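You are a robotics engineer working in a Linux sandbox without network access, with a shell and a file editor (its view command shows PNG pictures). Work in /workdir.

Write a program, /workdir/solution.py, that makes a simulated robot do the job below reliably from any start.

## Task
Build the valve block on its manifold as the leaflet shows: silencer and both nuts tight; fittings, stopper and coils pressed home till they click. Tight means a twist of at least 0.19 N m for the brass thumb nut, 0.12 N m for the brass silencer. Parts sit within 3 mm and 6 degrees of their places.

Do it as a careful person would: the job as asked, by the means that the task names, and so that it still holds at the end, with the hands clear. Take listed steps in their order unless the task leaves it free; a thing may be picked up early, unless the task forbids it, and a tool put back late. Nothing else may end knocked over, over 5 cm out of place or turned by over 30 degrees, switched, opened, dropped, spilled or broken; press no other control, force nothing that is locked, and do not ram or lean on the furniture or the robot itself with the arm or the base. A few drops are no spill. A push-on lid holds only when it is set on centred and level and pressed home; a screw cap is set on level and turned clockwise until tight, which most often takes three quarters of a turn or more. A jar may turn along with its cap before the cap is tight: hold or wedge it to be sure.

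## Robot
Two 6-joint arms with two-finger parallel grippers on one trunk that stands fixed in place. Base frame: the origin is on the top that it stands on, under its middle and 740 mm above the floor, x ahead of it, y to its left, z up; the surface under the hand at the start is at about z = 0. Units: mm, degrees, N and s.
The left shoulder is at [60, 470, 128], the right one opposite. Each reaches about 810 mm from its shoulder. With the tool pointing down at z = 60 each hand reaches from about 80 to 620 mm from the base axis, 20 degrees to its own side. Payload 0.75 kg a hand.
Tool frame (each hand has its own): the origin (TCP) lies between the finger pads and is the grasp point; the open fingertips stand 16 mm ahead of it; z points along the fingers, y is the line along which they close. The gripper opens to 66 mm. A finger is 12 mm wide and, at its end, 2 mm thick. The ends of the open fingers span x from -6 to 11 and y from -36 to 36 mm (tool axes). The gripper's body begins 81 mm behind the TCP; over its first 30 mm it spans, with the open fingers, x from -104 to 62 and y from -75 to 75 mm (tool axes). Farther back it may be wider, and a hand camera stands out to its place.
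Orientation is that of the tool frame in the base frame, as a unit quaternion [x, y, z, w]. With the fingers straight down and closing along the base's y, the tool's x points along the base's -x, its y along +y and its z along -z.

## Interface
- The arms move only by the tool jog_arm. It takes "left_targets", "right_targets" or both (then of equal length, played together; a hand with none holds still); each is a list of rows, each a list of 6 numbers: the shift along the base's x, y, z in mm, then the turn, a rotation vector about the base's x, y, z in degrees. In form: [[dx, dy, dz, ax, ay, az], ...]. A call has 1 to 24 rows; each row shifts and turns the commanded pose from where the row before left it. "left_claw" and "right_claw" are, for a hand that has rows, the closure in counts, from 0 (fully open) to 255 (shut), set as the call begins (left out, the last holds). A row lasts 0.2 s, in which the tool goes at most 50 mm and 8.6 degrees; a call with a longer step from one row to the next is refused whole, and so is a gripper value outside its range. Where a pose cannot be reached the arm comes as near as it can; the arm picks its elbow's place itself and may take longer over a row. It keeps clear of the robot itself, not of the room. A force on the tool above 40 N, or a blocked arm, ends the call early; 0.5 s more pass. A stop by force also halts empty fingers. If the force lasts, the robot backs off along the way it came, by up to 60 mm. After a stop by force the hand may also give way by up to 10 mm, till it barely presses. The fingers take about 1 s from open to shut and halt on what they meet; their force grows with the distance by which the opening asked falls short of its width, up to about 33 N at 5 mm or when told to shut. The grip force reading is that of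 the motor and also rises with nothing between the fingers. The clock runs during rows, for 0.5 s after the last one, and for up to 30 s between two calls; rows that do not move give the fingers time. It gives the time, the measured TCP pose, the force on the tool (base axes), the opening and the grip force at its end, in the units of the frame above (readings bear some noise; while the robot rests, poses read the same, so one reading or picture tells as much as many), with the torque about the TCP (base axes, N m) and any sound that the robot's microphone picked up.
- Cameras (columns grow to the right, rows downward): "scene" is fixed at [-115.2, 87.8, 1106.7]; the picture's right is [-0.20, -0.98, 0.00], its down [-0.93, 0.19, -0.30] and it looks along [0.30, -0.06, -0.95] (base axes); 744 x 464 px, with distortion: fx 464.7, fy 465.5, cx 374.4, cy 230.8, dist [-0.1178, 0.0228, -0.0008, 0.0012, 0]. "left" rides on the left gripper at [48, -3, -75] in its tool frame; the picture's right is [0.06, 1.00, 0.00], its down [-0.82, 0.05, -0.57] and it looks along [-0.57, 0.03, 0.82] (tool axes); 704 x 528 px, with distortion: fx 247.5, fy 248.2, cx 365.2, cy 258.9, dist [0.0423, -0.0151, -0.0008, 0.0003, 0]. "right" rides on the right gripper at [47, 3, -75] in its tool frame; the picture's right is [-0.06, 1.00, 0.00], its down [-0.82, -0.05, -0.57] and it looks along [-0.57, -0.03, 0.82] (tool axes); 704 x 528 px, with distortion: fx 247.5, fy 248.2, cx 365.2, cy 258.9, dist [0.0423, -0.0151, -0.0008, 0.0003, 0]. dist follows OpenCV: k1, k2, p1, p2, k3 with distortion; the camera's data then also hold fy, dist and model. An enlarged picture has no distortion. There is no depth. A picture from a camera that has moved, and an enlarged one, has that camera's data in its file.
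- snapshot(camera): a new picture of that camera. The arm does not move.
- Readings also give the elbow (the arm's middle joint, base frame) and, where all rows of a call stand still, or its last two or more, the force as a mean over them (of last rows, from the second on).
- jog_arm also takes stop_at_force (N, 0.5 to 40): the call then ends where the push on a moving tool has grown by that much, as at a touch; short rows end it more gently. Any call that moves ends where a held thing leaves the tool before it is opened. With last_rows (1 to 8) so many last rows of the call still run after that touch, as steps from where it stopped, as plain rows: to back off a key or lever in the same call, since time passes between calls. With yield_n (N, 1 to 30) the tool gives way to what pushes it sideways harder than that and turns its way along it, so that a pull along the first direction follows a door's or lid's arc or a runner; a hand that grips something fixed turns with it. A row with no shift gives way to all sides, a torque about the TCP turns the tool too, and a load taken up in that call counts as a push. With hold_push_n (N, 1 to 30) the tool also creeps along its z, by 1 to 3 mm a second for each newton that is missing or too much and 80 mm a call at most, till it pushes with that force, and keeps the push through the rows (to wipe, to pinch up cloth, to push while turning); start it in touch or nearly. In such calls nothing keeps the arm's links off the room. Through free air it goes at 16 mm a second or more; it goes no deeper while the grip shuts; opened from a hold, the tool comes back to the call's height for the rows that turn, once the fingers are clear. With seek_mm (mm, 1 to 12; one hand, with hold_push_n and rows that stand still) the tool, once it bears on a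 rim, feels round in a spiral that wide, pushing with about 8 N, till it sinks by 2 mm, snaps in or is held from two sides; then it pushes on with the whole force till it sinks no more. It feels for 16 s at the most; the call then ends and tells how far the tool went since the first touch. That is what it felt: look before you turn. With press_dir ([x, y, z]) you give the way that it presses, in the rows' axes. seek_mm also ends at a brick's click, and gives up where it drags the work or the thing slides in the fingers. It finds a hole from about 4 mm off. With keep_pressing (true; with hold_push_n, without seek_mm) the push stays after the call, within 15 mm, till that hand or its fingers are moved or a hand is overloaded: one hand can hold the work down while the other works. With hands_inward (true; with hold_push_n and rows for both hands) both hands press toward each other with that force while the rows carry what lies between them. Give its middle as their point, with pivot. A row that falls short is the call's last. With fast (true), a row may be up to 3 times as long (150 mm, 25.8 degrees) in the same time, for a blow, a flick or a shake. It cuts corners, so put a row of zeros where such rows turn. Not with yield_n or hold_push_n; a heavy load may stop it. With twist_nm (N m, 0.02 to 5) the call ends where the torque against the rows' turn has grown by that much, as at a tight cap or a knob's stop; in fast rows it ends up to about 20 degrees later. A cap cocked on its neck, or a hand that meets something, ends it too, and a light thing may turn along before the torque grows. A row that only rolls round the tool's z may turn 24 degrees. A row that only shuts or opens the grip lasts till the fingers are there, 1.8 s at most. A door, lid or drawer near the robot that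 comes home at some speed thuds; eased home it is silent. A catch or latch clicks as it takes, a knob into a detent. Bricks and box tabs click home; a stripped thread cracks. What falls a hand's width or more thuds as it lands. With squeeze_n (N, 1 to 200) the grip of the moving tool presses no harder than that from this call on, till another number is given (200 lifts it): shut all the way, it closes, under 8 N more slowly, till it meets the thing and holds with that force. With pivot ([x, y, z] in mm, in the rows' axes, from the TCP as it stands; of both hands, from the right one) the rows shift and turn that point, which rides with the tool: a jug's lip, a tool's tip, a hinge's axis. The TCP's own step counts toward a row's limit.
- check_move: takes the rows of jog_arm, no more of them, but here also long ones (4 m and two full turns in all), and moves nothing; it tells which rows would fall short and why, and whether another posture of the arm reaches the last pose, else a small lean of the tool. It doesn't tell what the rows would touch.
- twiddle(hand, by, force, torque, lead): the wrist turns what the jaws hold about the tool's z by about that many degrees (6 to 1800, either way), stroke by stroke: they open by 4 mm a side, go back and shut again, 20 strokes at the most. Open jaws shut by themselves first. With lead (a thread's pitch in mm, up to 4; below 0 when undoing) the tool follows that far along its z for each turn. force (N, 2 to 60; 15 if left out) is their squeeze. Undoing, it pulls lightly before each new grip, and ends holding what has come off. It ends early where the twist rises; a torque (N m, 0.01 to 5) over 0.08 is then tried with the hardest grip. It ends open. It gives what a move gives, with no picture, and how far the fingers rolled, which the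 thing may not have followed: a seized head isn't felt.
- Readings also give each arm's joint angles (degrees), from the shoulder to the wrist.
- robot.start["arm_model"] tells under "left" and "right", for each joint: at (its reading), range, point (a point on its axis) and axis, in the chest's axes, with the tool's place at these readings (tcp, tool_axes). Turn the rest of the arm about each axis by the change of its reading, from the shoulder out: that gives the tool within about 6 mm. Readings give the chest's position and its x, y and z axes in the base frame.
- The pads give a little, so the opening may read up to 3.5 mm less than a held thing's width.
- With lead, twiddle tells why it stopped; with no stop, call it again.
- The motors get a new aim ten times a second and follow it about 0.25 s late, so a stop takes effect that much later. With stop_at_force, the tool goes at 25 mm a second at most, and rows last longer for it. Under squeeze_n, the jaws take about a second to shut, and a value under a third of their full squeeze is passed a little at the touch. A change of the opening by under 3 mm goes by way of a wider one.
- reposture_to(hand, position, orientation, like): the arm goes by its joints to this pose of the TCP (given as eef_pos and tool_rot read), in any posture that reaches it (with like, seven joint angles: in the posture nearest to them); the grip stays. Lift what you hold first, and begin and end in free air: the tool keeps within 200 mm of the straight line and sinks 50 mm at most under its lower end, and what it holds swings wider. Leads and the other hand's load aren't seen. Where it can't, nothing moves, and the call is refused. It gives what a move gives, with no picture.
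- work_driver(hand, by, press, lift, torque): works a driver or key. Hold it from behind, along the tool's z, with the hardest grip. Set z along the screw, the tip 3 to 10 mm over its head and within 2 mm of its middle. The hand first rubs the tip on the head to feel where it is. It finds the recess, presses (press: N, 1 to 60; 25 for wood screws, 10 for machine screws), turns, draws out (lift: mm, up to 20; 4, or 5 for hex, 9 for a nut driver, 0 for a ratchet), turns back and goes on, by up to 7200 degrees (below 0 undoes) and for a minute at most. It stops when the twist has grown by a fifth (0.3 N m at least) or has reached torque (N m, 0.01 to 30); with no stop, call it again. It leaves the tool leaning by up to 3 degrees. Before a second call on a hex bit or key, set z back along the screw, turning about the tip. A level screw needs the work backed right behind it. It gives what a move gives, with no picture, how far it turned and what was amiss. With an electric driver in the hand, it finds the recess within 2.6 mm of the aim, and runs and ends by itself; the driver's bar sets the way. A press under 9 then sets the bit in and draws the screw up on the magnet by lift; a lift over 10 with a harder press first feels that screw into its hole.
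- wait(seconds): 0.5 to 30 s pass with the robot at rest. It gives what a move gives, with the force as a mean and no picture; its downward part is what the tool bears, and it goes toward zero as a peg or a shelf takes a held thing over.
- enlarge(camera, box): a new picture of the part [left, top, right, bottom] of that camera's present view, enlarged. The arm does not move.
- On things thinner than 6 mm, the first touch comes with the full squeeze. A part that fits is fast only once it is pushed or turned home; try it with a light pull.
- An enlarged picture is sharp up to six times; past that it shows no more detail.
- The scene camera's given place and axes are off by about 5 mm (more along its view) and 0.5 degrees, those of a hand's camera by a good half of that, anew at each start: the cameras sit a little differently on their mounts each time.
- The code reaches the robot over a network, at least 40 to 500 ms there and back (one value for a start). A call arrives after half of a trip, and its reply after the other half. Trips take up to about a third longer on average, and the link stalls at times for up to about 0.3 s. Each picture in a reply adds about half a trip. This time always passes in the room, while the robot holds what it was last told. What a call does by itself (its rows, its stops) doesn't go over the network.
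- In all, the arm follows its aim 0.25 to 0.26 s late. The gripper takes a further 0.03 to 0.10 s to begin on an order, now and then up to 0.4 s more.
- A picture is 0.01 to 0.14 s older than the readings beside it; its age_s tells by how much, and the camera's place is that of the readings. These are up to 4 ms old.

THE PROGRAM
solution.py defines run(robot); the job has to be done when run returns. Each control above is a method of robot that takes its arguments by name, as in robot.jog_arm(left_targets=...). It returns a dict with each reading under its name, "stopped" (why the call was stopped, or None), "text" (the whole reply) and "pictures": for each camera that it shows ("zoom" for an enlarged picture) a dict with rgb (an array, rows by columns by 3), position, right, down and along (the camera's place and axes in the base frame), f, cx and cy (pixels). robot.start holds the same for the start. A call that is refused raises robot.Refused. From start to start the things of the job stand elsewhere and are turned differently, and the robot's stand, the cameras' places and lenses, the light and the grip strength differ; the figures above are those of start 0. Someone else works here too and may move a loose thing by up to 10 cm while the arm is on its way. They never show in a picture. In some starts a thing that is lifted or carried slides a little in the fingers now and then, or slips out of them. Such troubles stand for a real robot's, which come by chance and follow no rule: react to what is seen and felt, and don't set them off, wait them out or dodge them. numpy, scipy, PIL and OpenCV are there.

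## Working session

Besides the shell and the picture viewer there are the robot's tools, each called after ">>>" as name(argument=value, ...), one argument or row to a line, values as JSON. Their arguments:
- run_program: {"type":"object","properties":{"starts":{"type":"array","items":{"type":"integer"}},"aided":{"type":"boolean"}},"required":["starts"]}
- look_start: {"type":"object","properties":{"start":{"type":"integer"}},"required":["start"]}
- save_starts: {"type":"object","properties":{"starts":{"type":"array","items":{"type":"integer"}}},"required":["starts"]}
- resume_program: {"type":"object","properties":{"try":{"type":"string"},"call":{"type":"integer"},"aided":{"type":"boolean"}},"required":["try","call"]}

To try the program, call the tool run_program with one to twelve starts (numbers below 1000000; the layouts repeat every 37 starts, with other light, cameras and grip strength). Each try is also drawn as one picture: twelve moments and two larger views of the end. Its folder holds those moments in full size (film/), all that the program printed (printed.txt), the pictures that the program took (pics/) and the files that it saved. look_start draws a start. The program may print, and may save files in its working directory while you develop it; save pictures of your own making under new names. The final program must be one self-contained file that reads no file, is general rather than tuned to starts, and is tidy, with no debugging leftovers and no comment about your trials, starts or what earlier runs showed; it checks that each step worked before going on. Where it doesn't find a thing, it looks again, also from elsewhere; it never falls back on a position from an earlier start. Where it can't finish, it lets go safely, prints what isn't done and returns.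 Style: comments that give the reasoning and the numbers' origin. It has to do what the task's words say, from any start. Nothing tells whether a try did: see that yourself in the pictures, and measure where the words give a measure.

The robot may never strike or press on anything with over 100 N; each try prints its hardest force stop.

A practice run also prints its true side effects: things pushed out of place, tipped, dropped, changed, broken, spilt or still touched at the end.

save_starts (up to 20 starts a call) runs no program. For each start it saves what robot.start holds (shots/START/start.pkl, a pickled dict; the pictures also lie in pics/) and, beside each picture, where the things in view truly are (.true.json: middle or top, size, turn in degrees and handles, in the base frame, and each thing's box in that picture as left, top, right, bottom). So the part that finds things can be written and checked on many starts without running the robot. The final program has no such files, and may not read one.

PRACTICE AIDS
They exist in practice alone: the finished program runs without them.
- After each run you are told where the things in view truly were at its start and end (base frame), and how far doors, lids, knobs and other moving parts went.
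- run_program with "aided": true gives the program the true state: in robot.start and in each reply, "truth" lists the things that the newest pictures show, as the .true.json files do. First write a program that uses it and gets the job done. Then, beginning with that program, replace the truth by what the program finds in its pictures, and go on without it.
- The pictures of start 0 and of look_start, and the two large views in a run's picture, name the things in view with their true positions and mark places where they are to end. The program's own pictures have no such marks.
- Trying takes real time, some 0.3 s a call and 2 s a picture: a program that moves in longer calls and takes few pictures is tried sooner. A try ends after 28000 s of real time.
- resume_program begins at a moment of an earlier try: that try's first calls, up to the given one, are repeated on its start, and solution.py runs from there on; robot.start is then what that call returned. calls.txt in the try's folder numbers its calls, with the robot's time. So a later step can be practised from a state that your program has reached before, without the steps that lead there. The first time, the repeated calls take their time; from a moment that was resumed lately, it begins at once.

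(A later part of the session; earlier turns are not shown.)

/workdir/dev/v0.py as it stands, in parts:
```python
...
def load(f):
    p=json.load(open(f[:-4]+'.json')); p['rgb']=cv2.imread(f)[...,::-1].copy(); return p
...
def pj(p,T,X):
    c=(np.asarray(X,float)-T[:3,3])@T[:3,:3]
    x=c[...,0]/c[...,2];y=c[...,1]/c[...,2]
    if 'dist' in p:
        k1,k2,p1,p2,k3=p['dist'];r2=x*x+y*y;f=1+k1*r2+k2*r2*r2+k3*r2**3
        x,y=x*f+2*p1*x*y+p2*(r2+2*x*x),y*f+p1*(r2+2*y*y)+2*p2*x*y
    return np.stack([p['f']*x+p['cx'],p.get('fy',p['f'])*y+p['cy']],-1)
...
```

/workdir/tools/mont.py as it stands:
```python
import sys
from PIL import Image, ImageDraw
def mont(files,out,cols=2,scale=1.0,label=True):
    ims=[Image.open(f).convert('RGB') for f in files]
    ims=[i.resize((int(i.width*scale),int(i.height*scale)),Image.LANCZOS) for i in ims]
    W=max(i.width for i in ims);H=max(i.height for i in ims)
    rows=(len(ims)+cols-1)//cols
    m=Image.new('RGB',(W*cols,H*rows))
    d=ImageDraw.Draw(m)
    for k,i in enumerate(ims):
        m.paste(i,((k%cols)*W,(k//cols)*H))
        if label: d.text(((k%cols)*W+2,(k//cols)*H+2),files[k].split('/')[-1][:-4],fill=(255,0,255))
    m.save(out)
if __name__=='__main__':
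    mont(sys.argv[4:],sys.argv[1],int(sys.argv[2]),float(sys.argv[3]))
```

```bash
mkdir -p /workdir/src && cd /workdir
cat > src/a_geometry.py <<'E'
import itertools

import cv2
import numpy as np
from scipy.optimize import least_squares

# ----------------------------------------------------------------------------------------------
# Geometry. Lengths are mm, angles degrees; a pose is a 4x4 matrix.
# ----------------------------------------------------------------------------------------------

RAD = np.pi / 180
EX, EY, EZ = np.eye(3)
DOWN = np.diag([-1.0, 1.0, -1.0])  # the tool pointing straight down, closing along the base's y


class Trouble(Exception):
    """A step did not work; the message says what was seen or felt."""


def vec(*values):
    return np.array(values, float)


def norm(v):
    return float(np.linalg.norm(v))


def unit(v):
    return v / np.maximum(np.linalg.norm(v, axis=-1, keepdims=True), 1e-9)


def rot(rotvec):
    return cv2.Rodrigues(np.asarray(rotvec, float) * RAD)[0]


def turn_of(R):
    return cv2.Rodrigues(np.ascontiguousarray(R[:3, :3]))[0].ravel() / RAD


def quat_matrix(q):
    x, y, z, w = unit(np.asarray(q, float))
    K = np.array([[0, -z, y], [z, 0, -x], [-y, x, 0]])
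    return np.eye(3) + 2 * w * K + 2 * K @ K


def pose(p=(0, 0, 0), R=None):
    T = np.eye(4)
    T[:3, 3] = p
    if R is not None:
        T[:3, :3] = R
    return T


def inv(T):
    return pose(-T[:3, :3].T @ T[:3, 3], T[:3, :3].T)


def carry(T, points):
    return np.asarray(points, float) @ T[:3, :3].T + T[:3, 3]


def shifted(T, shift):
    return pose(T[:3, 3] + shift, T[:3, :3])


def altered(T, change):
    """T after a shift and a turn about its own origin, both given along its own axes."""
    return T @ pose(change[:3], rot(change[3:]))


def change_between(A, B):
    """The change for which altered(A, change) is B."""
    D = inv(A) @ B
    return np.r_[D[:3, 3], turn_of(D)]


def step_between(A, B):
    """The shift and turn from A to B along the outer frame's axes, as in a row of jog_arm."""
    return np.r_[B[:3, 3] - A[:3, 3], turn_of(B[:3, :3] @ A[:3, :3].T)]


def angle_between(a, b):
    return float(np.arccos(np.clip(unit(a) @ unit(b), -1, 1)) / RAD)


def swing(a, b):
    """The smallest rotation that takes direction a to direction b."""
    return rot(unit(np.cross(a, b)) * angle_between(a, b))


def heading(v):
    return float(np.arctan2(v[1], v[0]) / RAD)


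def wrap(angle):
    return (angle + 180) % 360 - 180
E
cat > src/b_arm.py <<'E'


# ----------------------------------------------------------------------------------------------
# The arms
# ----------------------------------------------------------------------------------------------

# The joints are waist, shoulder, elbow, forearm roll, wrist pitch and wrist roll. Each acts as a
# spring with dry friction. These figures were measured by comparing commands with readings.
STICK = vec(0.27, 0.54, 0.43, 0.17, 0.14, 0.29)  # degrees by which a moving joint trails
SOFTNESS = vec(0.72, 0.47, 0.43, 2.0, 2.0, 3.0)  # degrees a joint yields per N m
SAG = vec(0.75, 0.53, 0.57) / 300  # degrees per mm of level upper arm / forearm / forearm (elbow)
FLEX = vec(0.0, 0.0, 0.0) / 300  # the same for the bending that the motors do not read
OPEN = 66.0  # the gripper's full opening
TIP = 16.0  # the fingertips stand this far ahead of the TCP


class Chain:
    """Kinematics of an arm with a spherical wrist. Each link lies along its own x axis."""

    AXES = (2, 1, 1, 0, 1, 0)
    TOOL = np.array([[0.0, 0, 1], [0, 1, 0], [-1, 0, 0]])

    def __init__(self, start, hand):
        model = start["arm_model"][hand]
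        chest = pose(start["chest position"], np.transpose(start["chest axes"]))
        real = [0, 1, 3, 4, 5, 6]  # the model's third joint is a dummy
        points = carry(chest, model["point"])[real]
        axes = (np.array(model["axis"]) @ chest[:3, :3].T)[real]
        self.first = chest @ pose(model["tcp"], rot(turn_of(np.transpose(model["tool_axes"]))))
        self.shoulder = points[1]
        self.upper, self.fore = norm(points[2] - points[1]), norm(points[4] - points[2])
        self.palm = norm(self.first[:3, 3] - points[4])
        self.start = self.solve(self.first)
        self.sign = np.sign((self.forward(self.start)[2] * axes).sum(1))
        self.real, self.at = real, np.array(model["at"])[real]
        ends = self.start[:, None] + self.sign[:, None] * (np.array(model["range"])[real] - self.at[:, None])
        self.low, self.high = ends.min(1), ends.max(1)

    def from_readings(self, angles):
        return self.start + self.sign * (np.array(angles)[self.real] - self.at)

    def forward(self, q):
        """The tool's pose, and a point on each joint's axis and that axis."""
        R, p, points, axes = np.eye(3), self.shoulder, [], []
        for axis, angle, length in zip(self.AXES, q, (0, self.upper, self.fore, 0, 0, self.palm)):
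            points.append(p)
            axes.append(R[:, axis])
            R = R @ rot(np.eye(3)[axis] * angle)
            p = p + R[:, 0] * length
        return pose(p, R @ self.TOOL), np.array(points), np.array(axes)

    def jacobian(self, q, point=None):
        """Shift (mm) of a point that rides with the tool, and the tool's turn, per joint degree."""
        T, points, axes = self.forward(q)
        point = T[:3, 3] if point is None else point
        return np.vstack([np.cross(axes, point - points).T * RAD, axes.T])

    def solve(self, T):
        """The elbow-up joint angles for a tool pose, or None beyond the arm's length."""
        wrist = T[:3, 3] - self.palm * T[:3, 2] - self.shoulder
        span = norm(wrist)
        if not abs(self.upper - self.fore) + 1 < span < self.upper + self.fore:
            return None
        waist = heading(wrist)
        lift = np.arccos((self.upper ** 2 + span ** 2 - self.fore ** 2) / (2 * self.upper * span)) / RAD
        shoulder = -np.arcsin(wrist[2] / span) / RAD - lift
        elbow = np.arccos((span ** 2 - self.upper ** 2 - self.fore ** 2) / (2 * self.upper * self.fore)) / RAD
        W = (rot(EZ * waist) @ rot(EY * (shoulder + elbow))).T @ T[:3, :3] @ self.TOOL.T
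        return vec(waist, shoulder, elbow, np.arctan2(W[1, 0], -W[2, 0]) / RAD,
                   np.arccos(np.clip(W[0, 0], -1, 1)) / RAD, np.arctan2(W[0, 1], W[0, 2]) / RAD)

    def droop(self, q, rates):
        """What gravity does to shoulder and elbow: it grows with the links' level lengths."""
        upper, fore = self.upper * np.cos(q[1] * RAD), self.fore * np.cos((q[1] + q[2]) * RAD)
        return vec(0, rates[0] * upper + rates[1] * fore, rates[2] * fore, 0, 0, 0)


class Arm:
    """One arm, moved by its joints so that friction, sag and the motors' offsets are made up for.

    q is what the motors read; aim is what they are told. The true pose is that of q + offset.
    """

    def __init__(self, robot, hand):
        self.robot, self.hand = robot, hand
        self.side = 1 if hand == "left" else -1
        self.chain = Chain(robot.start, hand)
        self.offset = np.zeros(6)
        self.given_mount = inv(self.chain.first) @ camera_pose(robot.start["pictures"][hand])
        self.mount = self.given_mount.copy()
        self.q = self.chain.start.copy()
        self.aim = self.q - self.chain.droop(self.q, SAG)
        self.reply = robot.start
        self.opening = OPEN
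        self.claw = 0
        self.sounds = []

    # What the readings say

    def true_pose(self, q=None, offset=None):
        q = self.q if q is None else q
        offset = self.offset if offset is None else offset
        return self.chain.forward(q + offset + self.chain.droop(q, FLEX))[0]

    def joints_for(self, T):
        """The readings at which the tool is truly at T, or None."""
        q = self.chain.solve(T)
        return None if q is None else q - self.offset - self.chain.droop(q, FLEX)

    def margin(self, q):
        """Degrees to the nearest joint limit; a nearly straight elbow or wrist counts as one."""
        if q is None:
            return -1.0
        return min((q - self.chain.low).min(), (self.chain.high - q).min(), q[2] - 14, q[4] - 12)

    def read(self, reply):
        """Blend joint angles and tool pose, each rounded in its own way, into one reading."""
        self.reply = reply
        q = self.chain.from_readings(reply[self.hand + "_joint angles"])
        told = pose(reply[self.hand + "_eef_pos"], quat_matrix(reply[self.hand + "_tool_rot"]))
        weight = 1 / vec(0.06, 0.06, 0.06, 0.04, 0.04, 0.04)
        A = np.vstack([self.chain.jacobian(q) * weight[:, None], np.eye(6) / 0.03])
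        b = np.r_[step_between(self.chain.forward(q)[0], told) * weight, np.zeros(6)]
        self.q = q + np.linalg.lstsq(A, b, rcond=None)[0]
        self.opening = reply[self.hand + "_opening"]
        self.force = np.array(reply[self.hand + "_wrist_force"])
        self.torque = np.array(reply[self.hand + "_ft_torque"])

    def find_aim(self):
        """After a call that moved the aim by itself, get it back from the motors' torques."""
        _, points, axes = self.chain.forward(self.q)
        torques = np.r_[np.cross(axes, points[4] - points)[:3] @ self.force / 1000, axes[3:] @ self.torque]
        self.aim = self.q - self.chain.droop(self.q, SAG) - SOFTNESS * torques

    # Motion

    def rest_aim(self, q):
        """The aim under which the joints bear no friction at q, and so do not creep."""
        return q - self.chain.droop(q, SAG)

    def push_aim(self, q, force, point=None):
        """The extra aim that makes the tool exert this force at a point, and no torque there."""
        return SOFTNESS * (self.chain.jacobian(q, point)[:3].T @ force) / RAD / 1000

    def send(self, aims, **options):
        """Play joint aims, one a row; steps too long for one row are split."""
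        rows, before = [], self.aim
        for aim in aims:
            whole = step_between(self.chain.forward(before)[0], self.chain.forward(aim)[0])
            count = int(max(norm(whole[:3]) / 44, norm(whole[3:]) / 7.8)) + 1  # limits: 50 mm, 8.6 deg
            stops = [self.chain.forward(before + (aim - before) * k / count)[0] for k in range(count + 1)]
            rows += [[round(float(v), 3) for v in step_between(a, b)] for a, b in zip(stops, stops[1:])]
            before = aim
        self.aim = before
        calls = -(-len(rows) // 24)
        for part in np.array_split(np.arange(len(rows)), calls):
            self.read(self.robot.jog_arm(**{self.hand + "_targets": [rows[i] for i in part],
                                            self.hand + "_claw": self.claw}, **options))
            if self.reply["stopped"] or "out of reach" in self.reply["text"]:
                self.find_aim()
                return False
        return True

    def follow(self, path, **options):
        """Go through joint readings in free air. Each joint is led by as much as it will trail."""
        aims, before, lead = [], self.q, np.zeros(6)
        for q in path:
            lead = np.where(abs(q - before) > 0.02, np.sign(q - before), lead)
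            aims.append(self.rest_aim(q) + STICK * lead)
            before = q
        start, goal = self.q, path[-1]
        done = self.send(aims + [aims[-1], self.rest_aim(goal)], **options)
        if done:  # a joint that slid a good way shows how far the aim is from what it is taken for
            self.aim = self.aim + 0.4 * (self.q - goal) * (abs(goal - start) > 1.0)
        return done

    def sweep(self, goal, pace=40.0):
        """Joint readings from here to goal, pace mm (or 7 degrees) apart."""
        whole = step_between(self.true_pose(), self.true_pose(goal))
        count = int(max(norm(whole[:3]) / pace, norm(whole[3:]) / 7, abs(goal - self.q).max() / 10)) + 1
        return [self.q + (goal - self.q) * (k + 1) / count for k in range(count)]

    def line(self, T, pace=40.0, start=None):
        """Joint readings along a straight line to the true pose T."""
        start = self.true_pose() if start is None else start
        whole = step_between(start, T)
        count = int(max(norm(whole[:3]) / pace, norm(whole[3:]) / 7)) + 1
        path = [self.joints_for(pose(start[:3, 3] + whole[:3] * k / count, rot(whole[3:] * k / count) @ start[:3, :3]))
                for k in range(1, count + 1)]
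        if any(q is None for q in path):
            raise Trouble("a straight move leaves the arm's reach")
        return path

    def trim(self, point, goal, within=0.3, tries=4):
        """Bring a point of the tool (tool axes) over goal with the light wrist joints alone.

        The big joints stick and then jump by a millimetre or two; the wrist's steps are a third of
        that, and a millimetre costs only 0.3 degrees of lean.
        """
        for attempt in range(tries + 1):
            here = carry(self.true_pose(), point)
            miss = (goal - here)[:2]
            if norm(miss) <= within or attempt == tries:
                return norm(miss)
            J = self.chain.jacobian(self.q + self.offset, here)
            step = np.zeros(6)
            step[3:] = np.linalg.solve(np.vstack([J[:2, 3:], J[5, 3:]]), np.r_[miss, 0])
            step[abs(step) < 0.04] = 0
            self.follow([self.q + step])

    def set_claw(self, opening):
        self.claw = int(round(np.clip(255 * (1 - opening / OPEN), 0, 255)))

    def grip(self, opening, rows=1, **options):
        self.set_claw(opening)
        return self.send([self.aim] * rows, **options)


def camera_pose(picture):
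    axes = np.transpose([picture["right"], picture["down"], picture["along"]])
    return pose(picture["position"], rot(turn_of(axes)))
E
cat > tools/build.py <<'E'
import glob,sys
src=''.join(open(f).read() for f in sorted(glob.glob('/workdir/src/*.py')))
open('/workdir/dev/lib.py','w').write(src)
if len(sys.argv)>1 and sys.argv[1]=='final': open('/workdir/solution.py','w').write(src)
elif len(sys.argv)>1: open('/workdir/solution.py','w').write(src+'\n\n'+open('/workdir/dev/devtools.py').read()+'\n\n'+open(sys.argv[1]).read())
E
cat > dev/devtools.py <<'E'
import pickle, time
np.set_printoptions(suppress=True,linewidth=200,precision=2)
class Log:
    def __init__(s,robot): s.r=robot; s.log=[('start',{},s.slim(robot.start))]; s.start=robot.start; s.Refused=robot.Refused
    def slim(s,r):
        r=dict(r); r['pictures']={c:{k:v for k,v in p.items() if k!='rgb'} for c,p in r['pictures'].items()}; return r
    def __getattr__(s,n):
        def f(**k):
            r=getattr(s.r,n)(**k); s.log.append((n,k,s.slim(r))); return r
        return f
    def save(s): pickle.dump(s.log,open('log.pkl','wb'))
E
cat > dev/x1.py <<'E'
def run(robot):
    robot=Log(robot)
    try: body(robot)
    finally: robot.save()
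def body(robot):
    L,R=Arm(robot,'left'),Arm(robot,'right')
    print(L.chain.start,L.chain.low,L.chain.high,R.chain.low,R.chain.high,L.chain.upper,L.chain.fore,L.chain.palm,L.given_mount)
    rng=np.random.default_rng(0)
    R.follow(R.sweep(R.joints_for(pose([300,-400,250],DOWN))))
    for i in range(8):
        T=pose([rng.uniform(270,380),rng.uniform(40,200),150],rot([0,0,rng.uniform(-40,40)])@DOWN);g=L.joints_for(T)
        L.follow(L.sweep(g));print('sweep',step_between(T,L.true_pose())[:3],L.q-g,end=' ')
        T=shifted(T,[0,0,-25]);L.follow(L.line(T,10));print('line',step_between(T,L.true_pose())[:3],L.q-L.joints_for(T))
        e=[]
        for k in range(4):
            L.trim([0,0,0],T[:3,3],0.05,1);e.append(step_between(T,L.true_pose())[:3].round(1))
        print('   trim',*e,end=' ')
        q=L.q+[0,.6,0,0,0,0];P=L.true_pose(q);L.follow([L.q+[0,.3,0,0,0,0],q]);print('drop',step_between(P,L.true_pose())[:3],L.force)
    # show the gripper to the scene camera
    S=camera_pose(robot.start['pictures']['scene']);p=vec(300,200,260);v=unit(p-S[:3,3])
    z=unit(np.cross(v,np.cross(vec(1,-.6,0),v)))
    out=[]
    for name,y in (('side',v),('front',np.cross(z,v)),('side2',-v)):
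        T=pose(p,np.c_[np.cross(y,z),y,z]);q=L.joints_for(T);print(name,q,L.margin(q))
        if L.margin(q)<0 and q[4]>12: continue
        L.follow(L.sweep(q))
        c=carry(inv(S),carry(L.true_pose(),[0,0,-70]));u=464.7*c[:2]/c[2]+[374.4,230.8]
        robot.enlarge(camera='scene',box=[int(u[0]-110),max(0,int(u[1]-85)),int(u[0]+110),int(u[1]+85)]);out.append(L.q)
    pickle.dump(out,open('out.pkl','wb'))
E
python3 tools/build.py dev/x1.py
```

```text
(no output)
```

>>> run_program(
  starts=[0],
)

```text
start 0: the program ran to its end; ended at 109 s after 66 calls; force stops 0; side effects: none; picture: runs/007_start0/film.png
truly, at the start (base frame, mm): orange seal plate middle [342.0, 321.0, 4.0], turned -27.0 degrees; orange seal plate middle [527.0, 399.0, 4.0], turned -33.0 degrees; orange seal plate middle [172.0, 171.0, 4.0], turned 77.0 degrees; orange seal plate middle [246.0, 300.0, 4.0], turned -36.0 degrees; blue valve middle [124.0, 231.0, 23.0], turned 111.0 degrees; green valve middle [265.0, 405.0, 23.0], turned -155.0 degrees; yellow valve middle [424.0, 358.0, 23.0], turned 132.0 degrees; white blanking block middle [329.0, 397.0, 14.0], turned -141.0 degrees; clamping strap middle [466.0, 98.0, 5.0], turned 66.0 degrees; black coil middle [190.0, -341.0, 13.0], turned 45.0 degrees; black coil middle [477.0, -221.0, 13.0], turned -146.0 degrees; black coil middle [369.0, -125.0, 13.0], turned -56.0 degrees; brass thumb nut middle [386.0, -319.0, 9.0], turned -30.0 degrees; brass thumb nut middle [236.0, 92.0, 9.0], turned -50.0 degrees; blue air fitting middle [363.0, -221.0, 16.0], turned -173.0 degrees; blue air fitting middle [452.0, -160.0, 16.0], turned -175.0 degrees
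truly, at the end (base frame, mm): orange seal plate middle [342.0, 321.0, 4.0], turned -27.0 degrees; orange seal plate middle [527.0, 399.0, 4.0], turned -33.0 degrees; orange seal plate middle [172.0, 171.0, 4.0], turned 77.0 degrees; orange seal plate middle [246.0, 300.0, 4.0], turned -36.0 degrees; blue valve middle [124.0, 231.0, 23.0], turned 111.0 degrees; green valve middle [265.0, 405.0, 23.0], turned -155.0 degrees; yellow valve middle [424.0, 358.0, 23.0], turned 132.0 degrees; white blanking block middle [329.0, 397.0, 14.0], turned -141.0 degrees; clamping strap middle [466.0, 98.0, 5.0], turned 66.0 degrees; black coil middle [190.0, -341.0, 13.0], turned 45.0 degrees; black coil middle [477.0, -221.0, 13.0], turned -146.0 degrees; black coil middle [369.0, -125.0, 13.0], turned -56.0 degrees; brass thumb nut middle [386.0, -319.0, 9.0], turned -30.0 degrees; brass thumb nut middle [236.0, 92.0, 9.0], turned -50.0 degrees; blue air fitting middle [363.0, -221.0, 16.0], turned -173.0 degrees; blue air fitting middle [452.0, -160.0, 16.0], turned -175.0 degrees
74] [-175.01 -182.78   -9.22 -174.97 -105.03 -175.05] [174.99  -8.78 166.78 175.03 125.97 174.95] [-174.99 -182.8    -9.2  -175.04 -105.03 -174.96] [175.01  -8.8  166.8  174.96 125.97 175.04] 305.9071427737509 300.02083261000394 199.74418639850322 [[  0.06  -0.82  -0.57  47.36]
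 [  1.     0.05   0.03  -2.9 ]
 [  0.    -0.57   0.82 -75.25]
 [  0.     0.     0.     1.  ]]
sweep [-0.03  0.58 -0.09] [-0.01 -0.02  0.05  0.12  0.09 -0.  ] line [ 0.54  0.2  -0.4 ] [ 0.01  0.11 -0.1   0.13  0.08  0.  ]
   trim [ 0.6  0.  -0.4] [ 0.6  0.  -0.4] [ 0.6  0.  -0.4] [ 0.6  0.  -0.5] drop [0.55 0.51 0.39] [-1.7  4.2 -1.2]
sweep [ 0.5  -1.67 -2.11] [-0.05  0.46 -0.17 -0.07 -0.19  0.11] line [-0.53  0.43 -0.28] [-0.    0.02  0.03 -0.05  0.15 -0.19]
   trim [-0.1 -0.1 -0.3] [-0.1 -0.1 -0.3] [-0.1  0.  -0.4] [-0.2  0.  -0.4] drop [ 0.33 -0.73 -0.57] [ 2.5 -4.5  1.5]
sweep [ 0.54 -0.03 -1.68] [ 0.06  0.14  0.13 -0.03 -0.27 -0.13] line [-0.24  1.44  0.53] [ 0.07 -0.17  0.14  0.07  0.16 -0.03]
   trim [ 0.3 -1.1  0.7] [-0.4  0.3  0.7] [ 0.3 -0.7  0.7] [-0.   0.2  1. ] drop [0.12 0.07 1.56] [-1.8  2.   1.2]
sweep [ 0.1   1.53 -0.51] [ 0.1   0.07 -0.    0.11  0.29 -0.03] line [ 1.68 -0.79  0.74] [ 0.13  0.13 -0.34 -0.11 -0.03  0.11]
   trim [-0.5 -1.   0.9] [-0.5 -1.   0.9] [-0.5 -0.9  0.8] [-0.6 -0.8  0.8] drop [-0.69  0.58  2.11] [-3.3  4.1 -0.8]
sweep [-1.22  0.63  1.62] [-0.13 -0.18  0.01  0.16  0.32  0.25] line [-0.5   0.37 -0.2 ] [-0.   -0.18  0.35 -0.05 -0.2  -0.13]
   trim [ 0.9 -0.6 -0. ] [ 0.3  0.4 -0.1] [ 1.2 -1.1 -0.2] [ 0.7 -0.3 -1.4] drop [ 0.42 -0.34  0.29] [-5.2  5.7 -2. ]
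sweep [-0.32 -2.14 -1.07] [-0.17  0.14  0.04 -0.14 -0.46 -0.4 ] line [1.7  0.75 0.5 ] [ 0.25 -0.04 -0.05  0.06 -0.06  0.47]
   trim [0.3 0.4 0.6] [0.2 0.1 0.6] [0.2 0.1 0.6] [0.2 0.1 0.6] drop [-0.57  0.4  -0.38] [-0.8  0.5  0.2]
sweep [0.65 0.94 0.52] [ 0.13 -0.08  0.01  0.03  0.09  0.07] line [0.23 0.43 1.19] [ 0.08 -0.17  0.03 -0.06  0.03  0.06]
   trim [ 0.1 -1.5  1. ] [ 0.6 -0.5  1.3] [-0.9  0.3  1.1] [ 0.7 -0.2  1.1] drop [-0.26  0.09  2.37] [-2.9  4.3  0.8]
sweep [-0.17 -0.04 -0.78] [ 0.07  0.22 -0.15 -0.18  0.24  0.39] line [0.11 0.09 0.48] [-0.02 -0.15  0.11  0.09 -0.16 -0.11]
   trim [0.1 0.1 0.5] [0.1 0.1 0.5] [0.1 0.1 0.5] [0.  0.1 0.5] drop [0.12 0.15 1.48] [-1.4  2.3 -0.3]
side [-60.08 -92.27 143.1  157.09  70.83 125.99] 17.939234925621292
front [ -60.08  -92.27  143.1   157.09   70.83 -144.01] 17.939234925621292
side2 [-60.08 -92.27 143.1  157.09  70.83 -54.01] 17.939234925621292
```

```bash
cd /workdir; R=runs/$(ls runs | tail -1); head -c 2800 $R/printed.txt; python3 tools/mont.py /tmp/m.png 2 1 $R/pics/*zoom.png
```

```text
[-51.05 -66.39  59.29   0.02  98.3  -50.74] [-175.01 -182.78   -9.22 -174.97 -105.03 -175.05] [174.99  -8.78 166.78 175.03 125.97 174.95] [-174.99 -182.8    -9.2  -175.04 -105.03 -174.96] [175.01  -8.8  166.8  174.96 125.97 175.04] 305.9071427737509 300.02083261000394 199.74418639850322 [[  0.06  -0.82  -0.57  47.36]
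 [  1.     0.05   0.03  -2.9 ]
 [  0.    -0.57   0.82 -75.25]
 [  0.     0.     0.     1.  ]]
sweep [-0.03  0.58 -0.09] [-0.01 -0.02  0.05  0.12  0.09 -0.  ] line [ 0.54  0.2  -0.4 ] [ 0.01  0.11 -0.1   0.13  0.08  0.  ]
   trim [ 0.6  0.  -0.4] [ 0.6  0.  -0.4] [ 0.6  0.  -0.4] [ 0.6  0.  -0.5] drop [0.55 0.51 0.39] [-1.7  4.2 -1.2]
sweep [ 0.5  -1.67 -2.11] [-0.05  0.46 -0.17 -0.07 -0.19  0.11] line [-0.53  0.43 -0.28] [-0.    0.02  0.03 -0.05  0.15 -0.19]
   trim [-0.1 -0.1 -0.3] [-0.1 -0.1 -0.3] [-0.1  0.  -0.4] [-0.2  0.  -0.4] drop [ 0.33 -0.73 -0.57] [ 2.5 -4.5  1.5]
sweep [ 0.54 -0.03 -1.68] [ 0.06  0.14  0.13 -0.03 -0.27 -0.13] line [-0.24  1.44  0.53] [ 0.07 -0.17  0.14  0.07  0.16 -0.03]
   trim [ 0.3 -1.1  0.7] [-0.4  0.3  0.7] [ 0.3 -0.7  0.7] [-0.   0.2  1. ] drop [0.12 0.07 1.56] [-1.8  2.   1.2]
sweep [ 0.1   1.53 -0.51] [ 0.1   0.07 -0.    0.11  0.29 -0.03] line [ 1.68 -0.79  0.74] [ 0.13  0.13 -0.34 -0.11 -0.03  0.11]
   trim [-0.5 -1.   0.9] [-0.5 -1.   0.9] [-0.5 -0.9  0.8] [-0.6 -0.8  0.8] drop [-0.69  0.58  2.11] [-3.3  4.1 -0.8]
sweep [-1.22  0.63  1.62] [-0.13 -0.18  0.01  0.16  0.32  0.25] line [-0.5   0.37 -0.2 ] [-0.   -0.18  0.35 -0.05 -0.2  -0.13]
   trim [ 0.9 -0.6 -0. ] [ 0.3  0.4 -0.1] [ 1.2 -1.1 -0.2] [ 0.7 -0.3 -1.4] drop [ 0.42 -0.34  0.29] [-5.2  5.7 -2. ]
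sweep [-0.32 -2.14 -1.07] [-0.17  0.14  0.04 -0.14 -0.46 -0.4 ] line [1.7  0.75 0.5 ] [ 0.25 -0.04 -0.05  0.06 -0.06  0.47]
   trim [0.3 0.4 0.6] [0.2 0.1 0.6] [0.2 0.1 0.6] [0.2 0.1 0.6] drop [-0.57  0.4  -0.38] [-0.8  0.5  0.2]
sweep [0.65 0.94 0.52] [ 0.13 -0.08  0.01  0.03  0.09  0.07] line [0.23 0.43 1.19] [ 0.08 -0.17  0.03 -0.06  0.03  0.06]
   trim [ 0.1 -1.5  1. ] [ 0.6 -0.5  1.3] [-0.9  0.3  1.1] [ 0.7 -0.2  1.1] drop [-0.26  0.09  2.37] [-2.9  4.3  0.8]
sweep [-0.17 -0.04 -0.78] [ 0.07  0.22 -0.15 -0.18  0.24  0.39] line [0.11 0.09 0.48] [-0.02 -0.15  0.11  0.09 -0.16 -0.11]
   trim [0.1 0.1 0.5] [0.1 0.1 0.5] [0.1 0.1 0.5] [0.  0.1 0.5] drop [0.12 0.15 1.48] [-1.4  2.3 -0.3]
side [-60.08 -92.27 143.1  157.09  70.83 125.99] 17.939234925621292
front [ -60.08  -92.27  143.1   157.09   70.83 -144.01] 17.939234925621292
side2 [-60.08 -92.27 143.1  157.09  70.83 -54.01] 17.939234925621292
```

```bash
cd /workdir; R=runs/$(ls runs | tail -1); python3 tools/mont.py /tmp/m.png 3 0.9 $R/pics/*zoom.png
```

```text
(no output)
```

View /tmp/m.png

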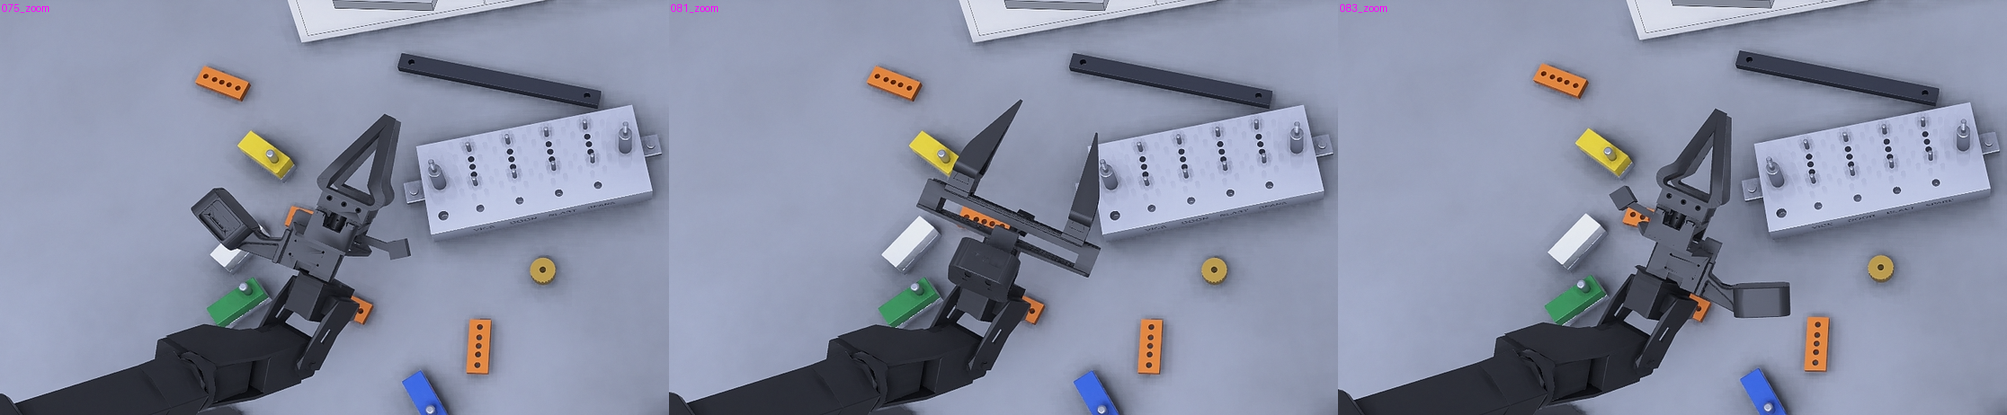

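```bash
cd /workdir/dev && cat > e9.py <<'E'
from lib import *
import pickle,json
from v0 import load,pj
d='/workdir/runs/007_start0/';log=pickle.load(open(d+'log.pkl','rb'));qs=pickle.load(open(d+'out.pkl','rb'))
ch=Chain(log[0][2],'left');off=ch.sign*np.array([-0.16,-0.01,-0.33,0.46,0.47,3.18]);ims=[]
for f,q,ax in (('075',qs[0],0),('081',qs[1],1)):
    p=load(d+f'pics/{f}_zoom.png');T=ch.forward(q+off)[0];S=camera_pose(p)
    x=np.array([-0.444,0.846,-2.229,-0.141,0.234,-0.135]);S=pose(S[:3,3]+x[:3],S[:3,:3]@rot(x[3:]).T)
    s=3.2;a,z=np.meshgrid(np.arange(-130,90,1/s),np.arange(-200,30,1/s));X=np.zeros(a.shape+(3,));X[...,ax]=a;X[...,2]=z
    uv=pj(p,S,carry(T,X)).astype(np.float32);im=cv2.remap(p['rgb'],uv[...,0],uv[...,1],cv2.INTER_CUBIC);im=(255*(im/255)**.7).astype(np.uint8)
    for v in range(-200,100,20):
        cv2.line(im,(int((v+130)*s),0),(int((v+130)*s),2000),(255,255,0) if v==0 else (120,220,120),1);cv2.putText(im,str(v),(int((v+130)*s),12),0,.4,(255,0,0))
        cv2.line(im,(0,int((v+200)*s)),(2000,int((v+200)*s)),(255,255,0) if v==0 else (120,220,120),1);cv2.putText(im,str(v),(0,int((v+200)*s)),0,.4,(255,0,0))
    ims.append(im)
cv2.imwrite('/tmp/m.png',np.hstack(ims)[...,::-1])
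E
python3 e9.py
```

```text
(no output)
```

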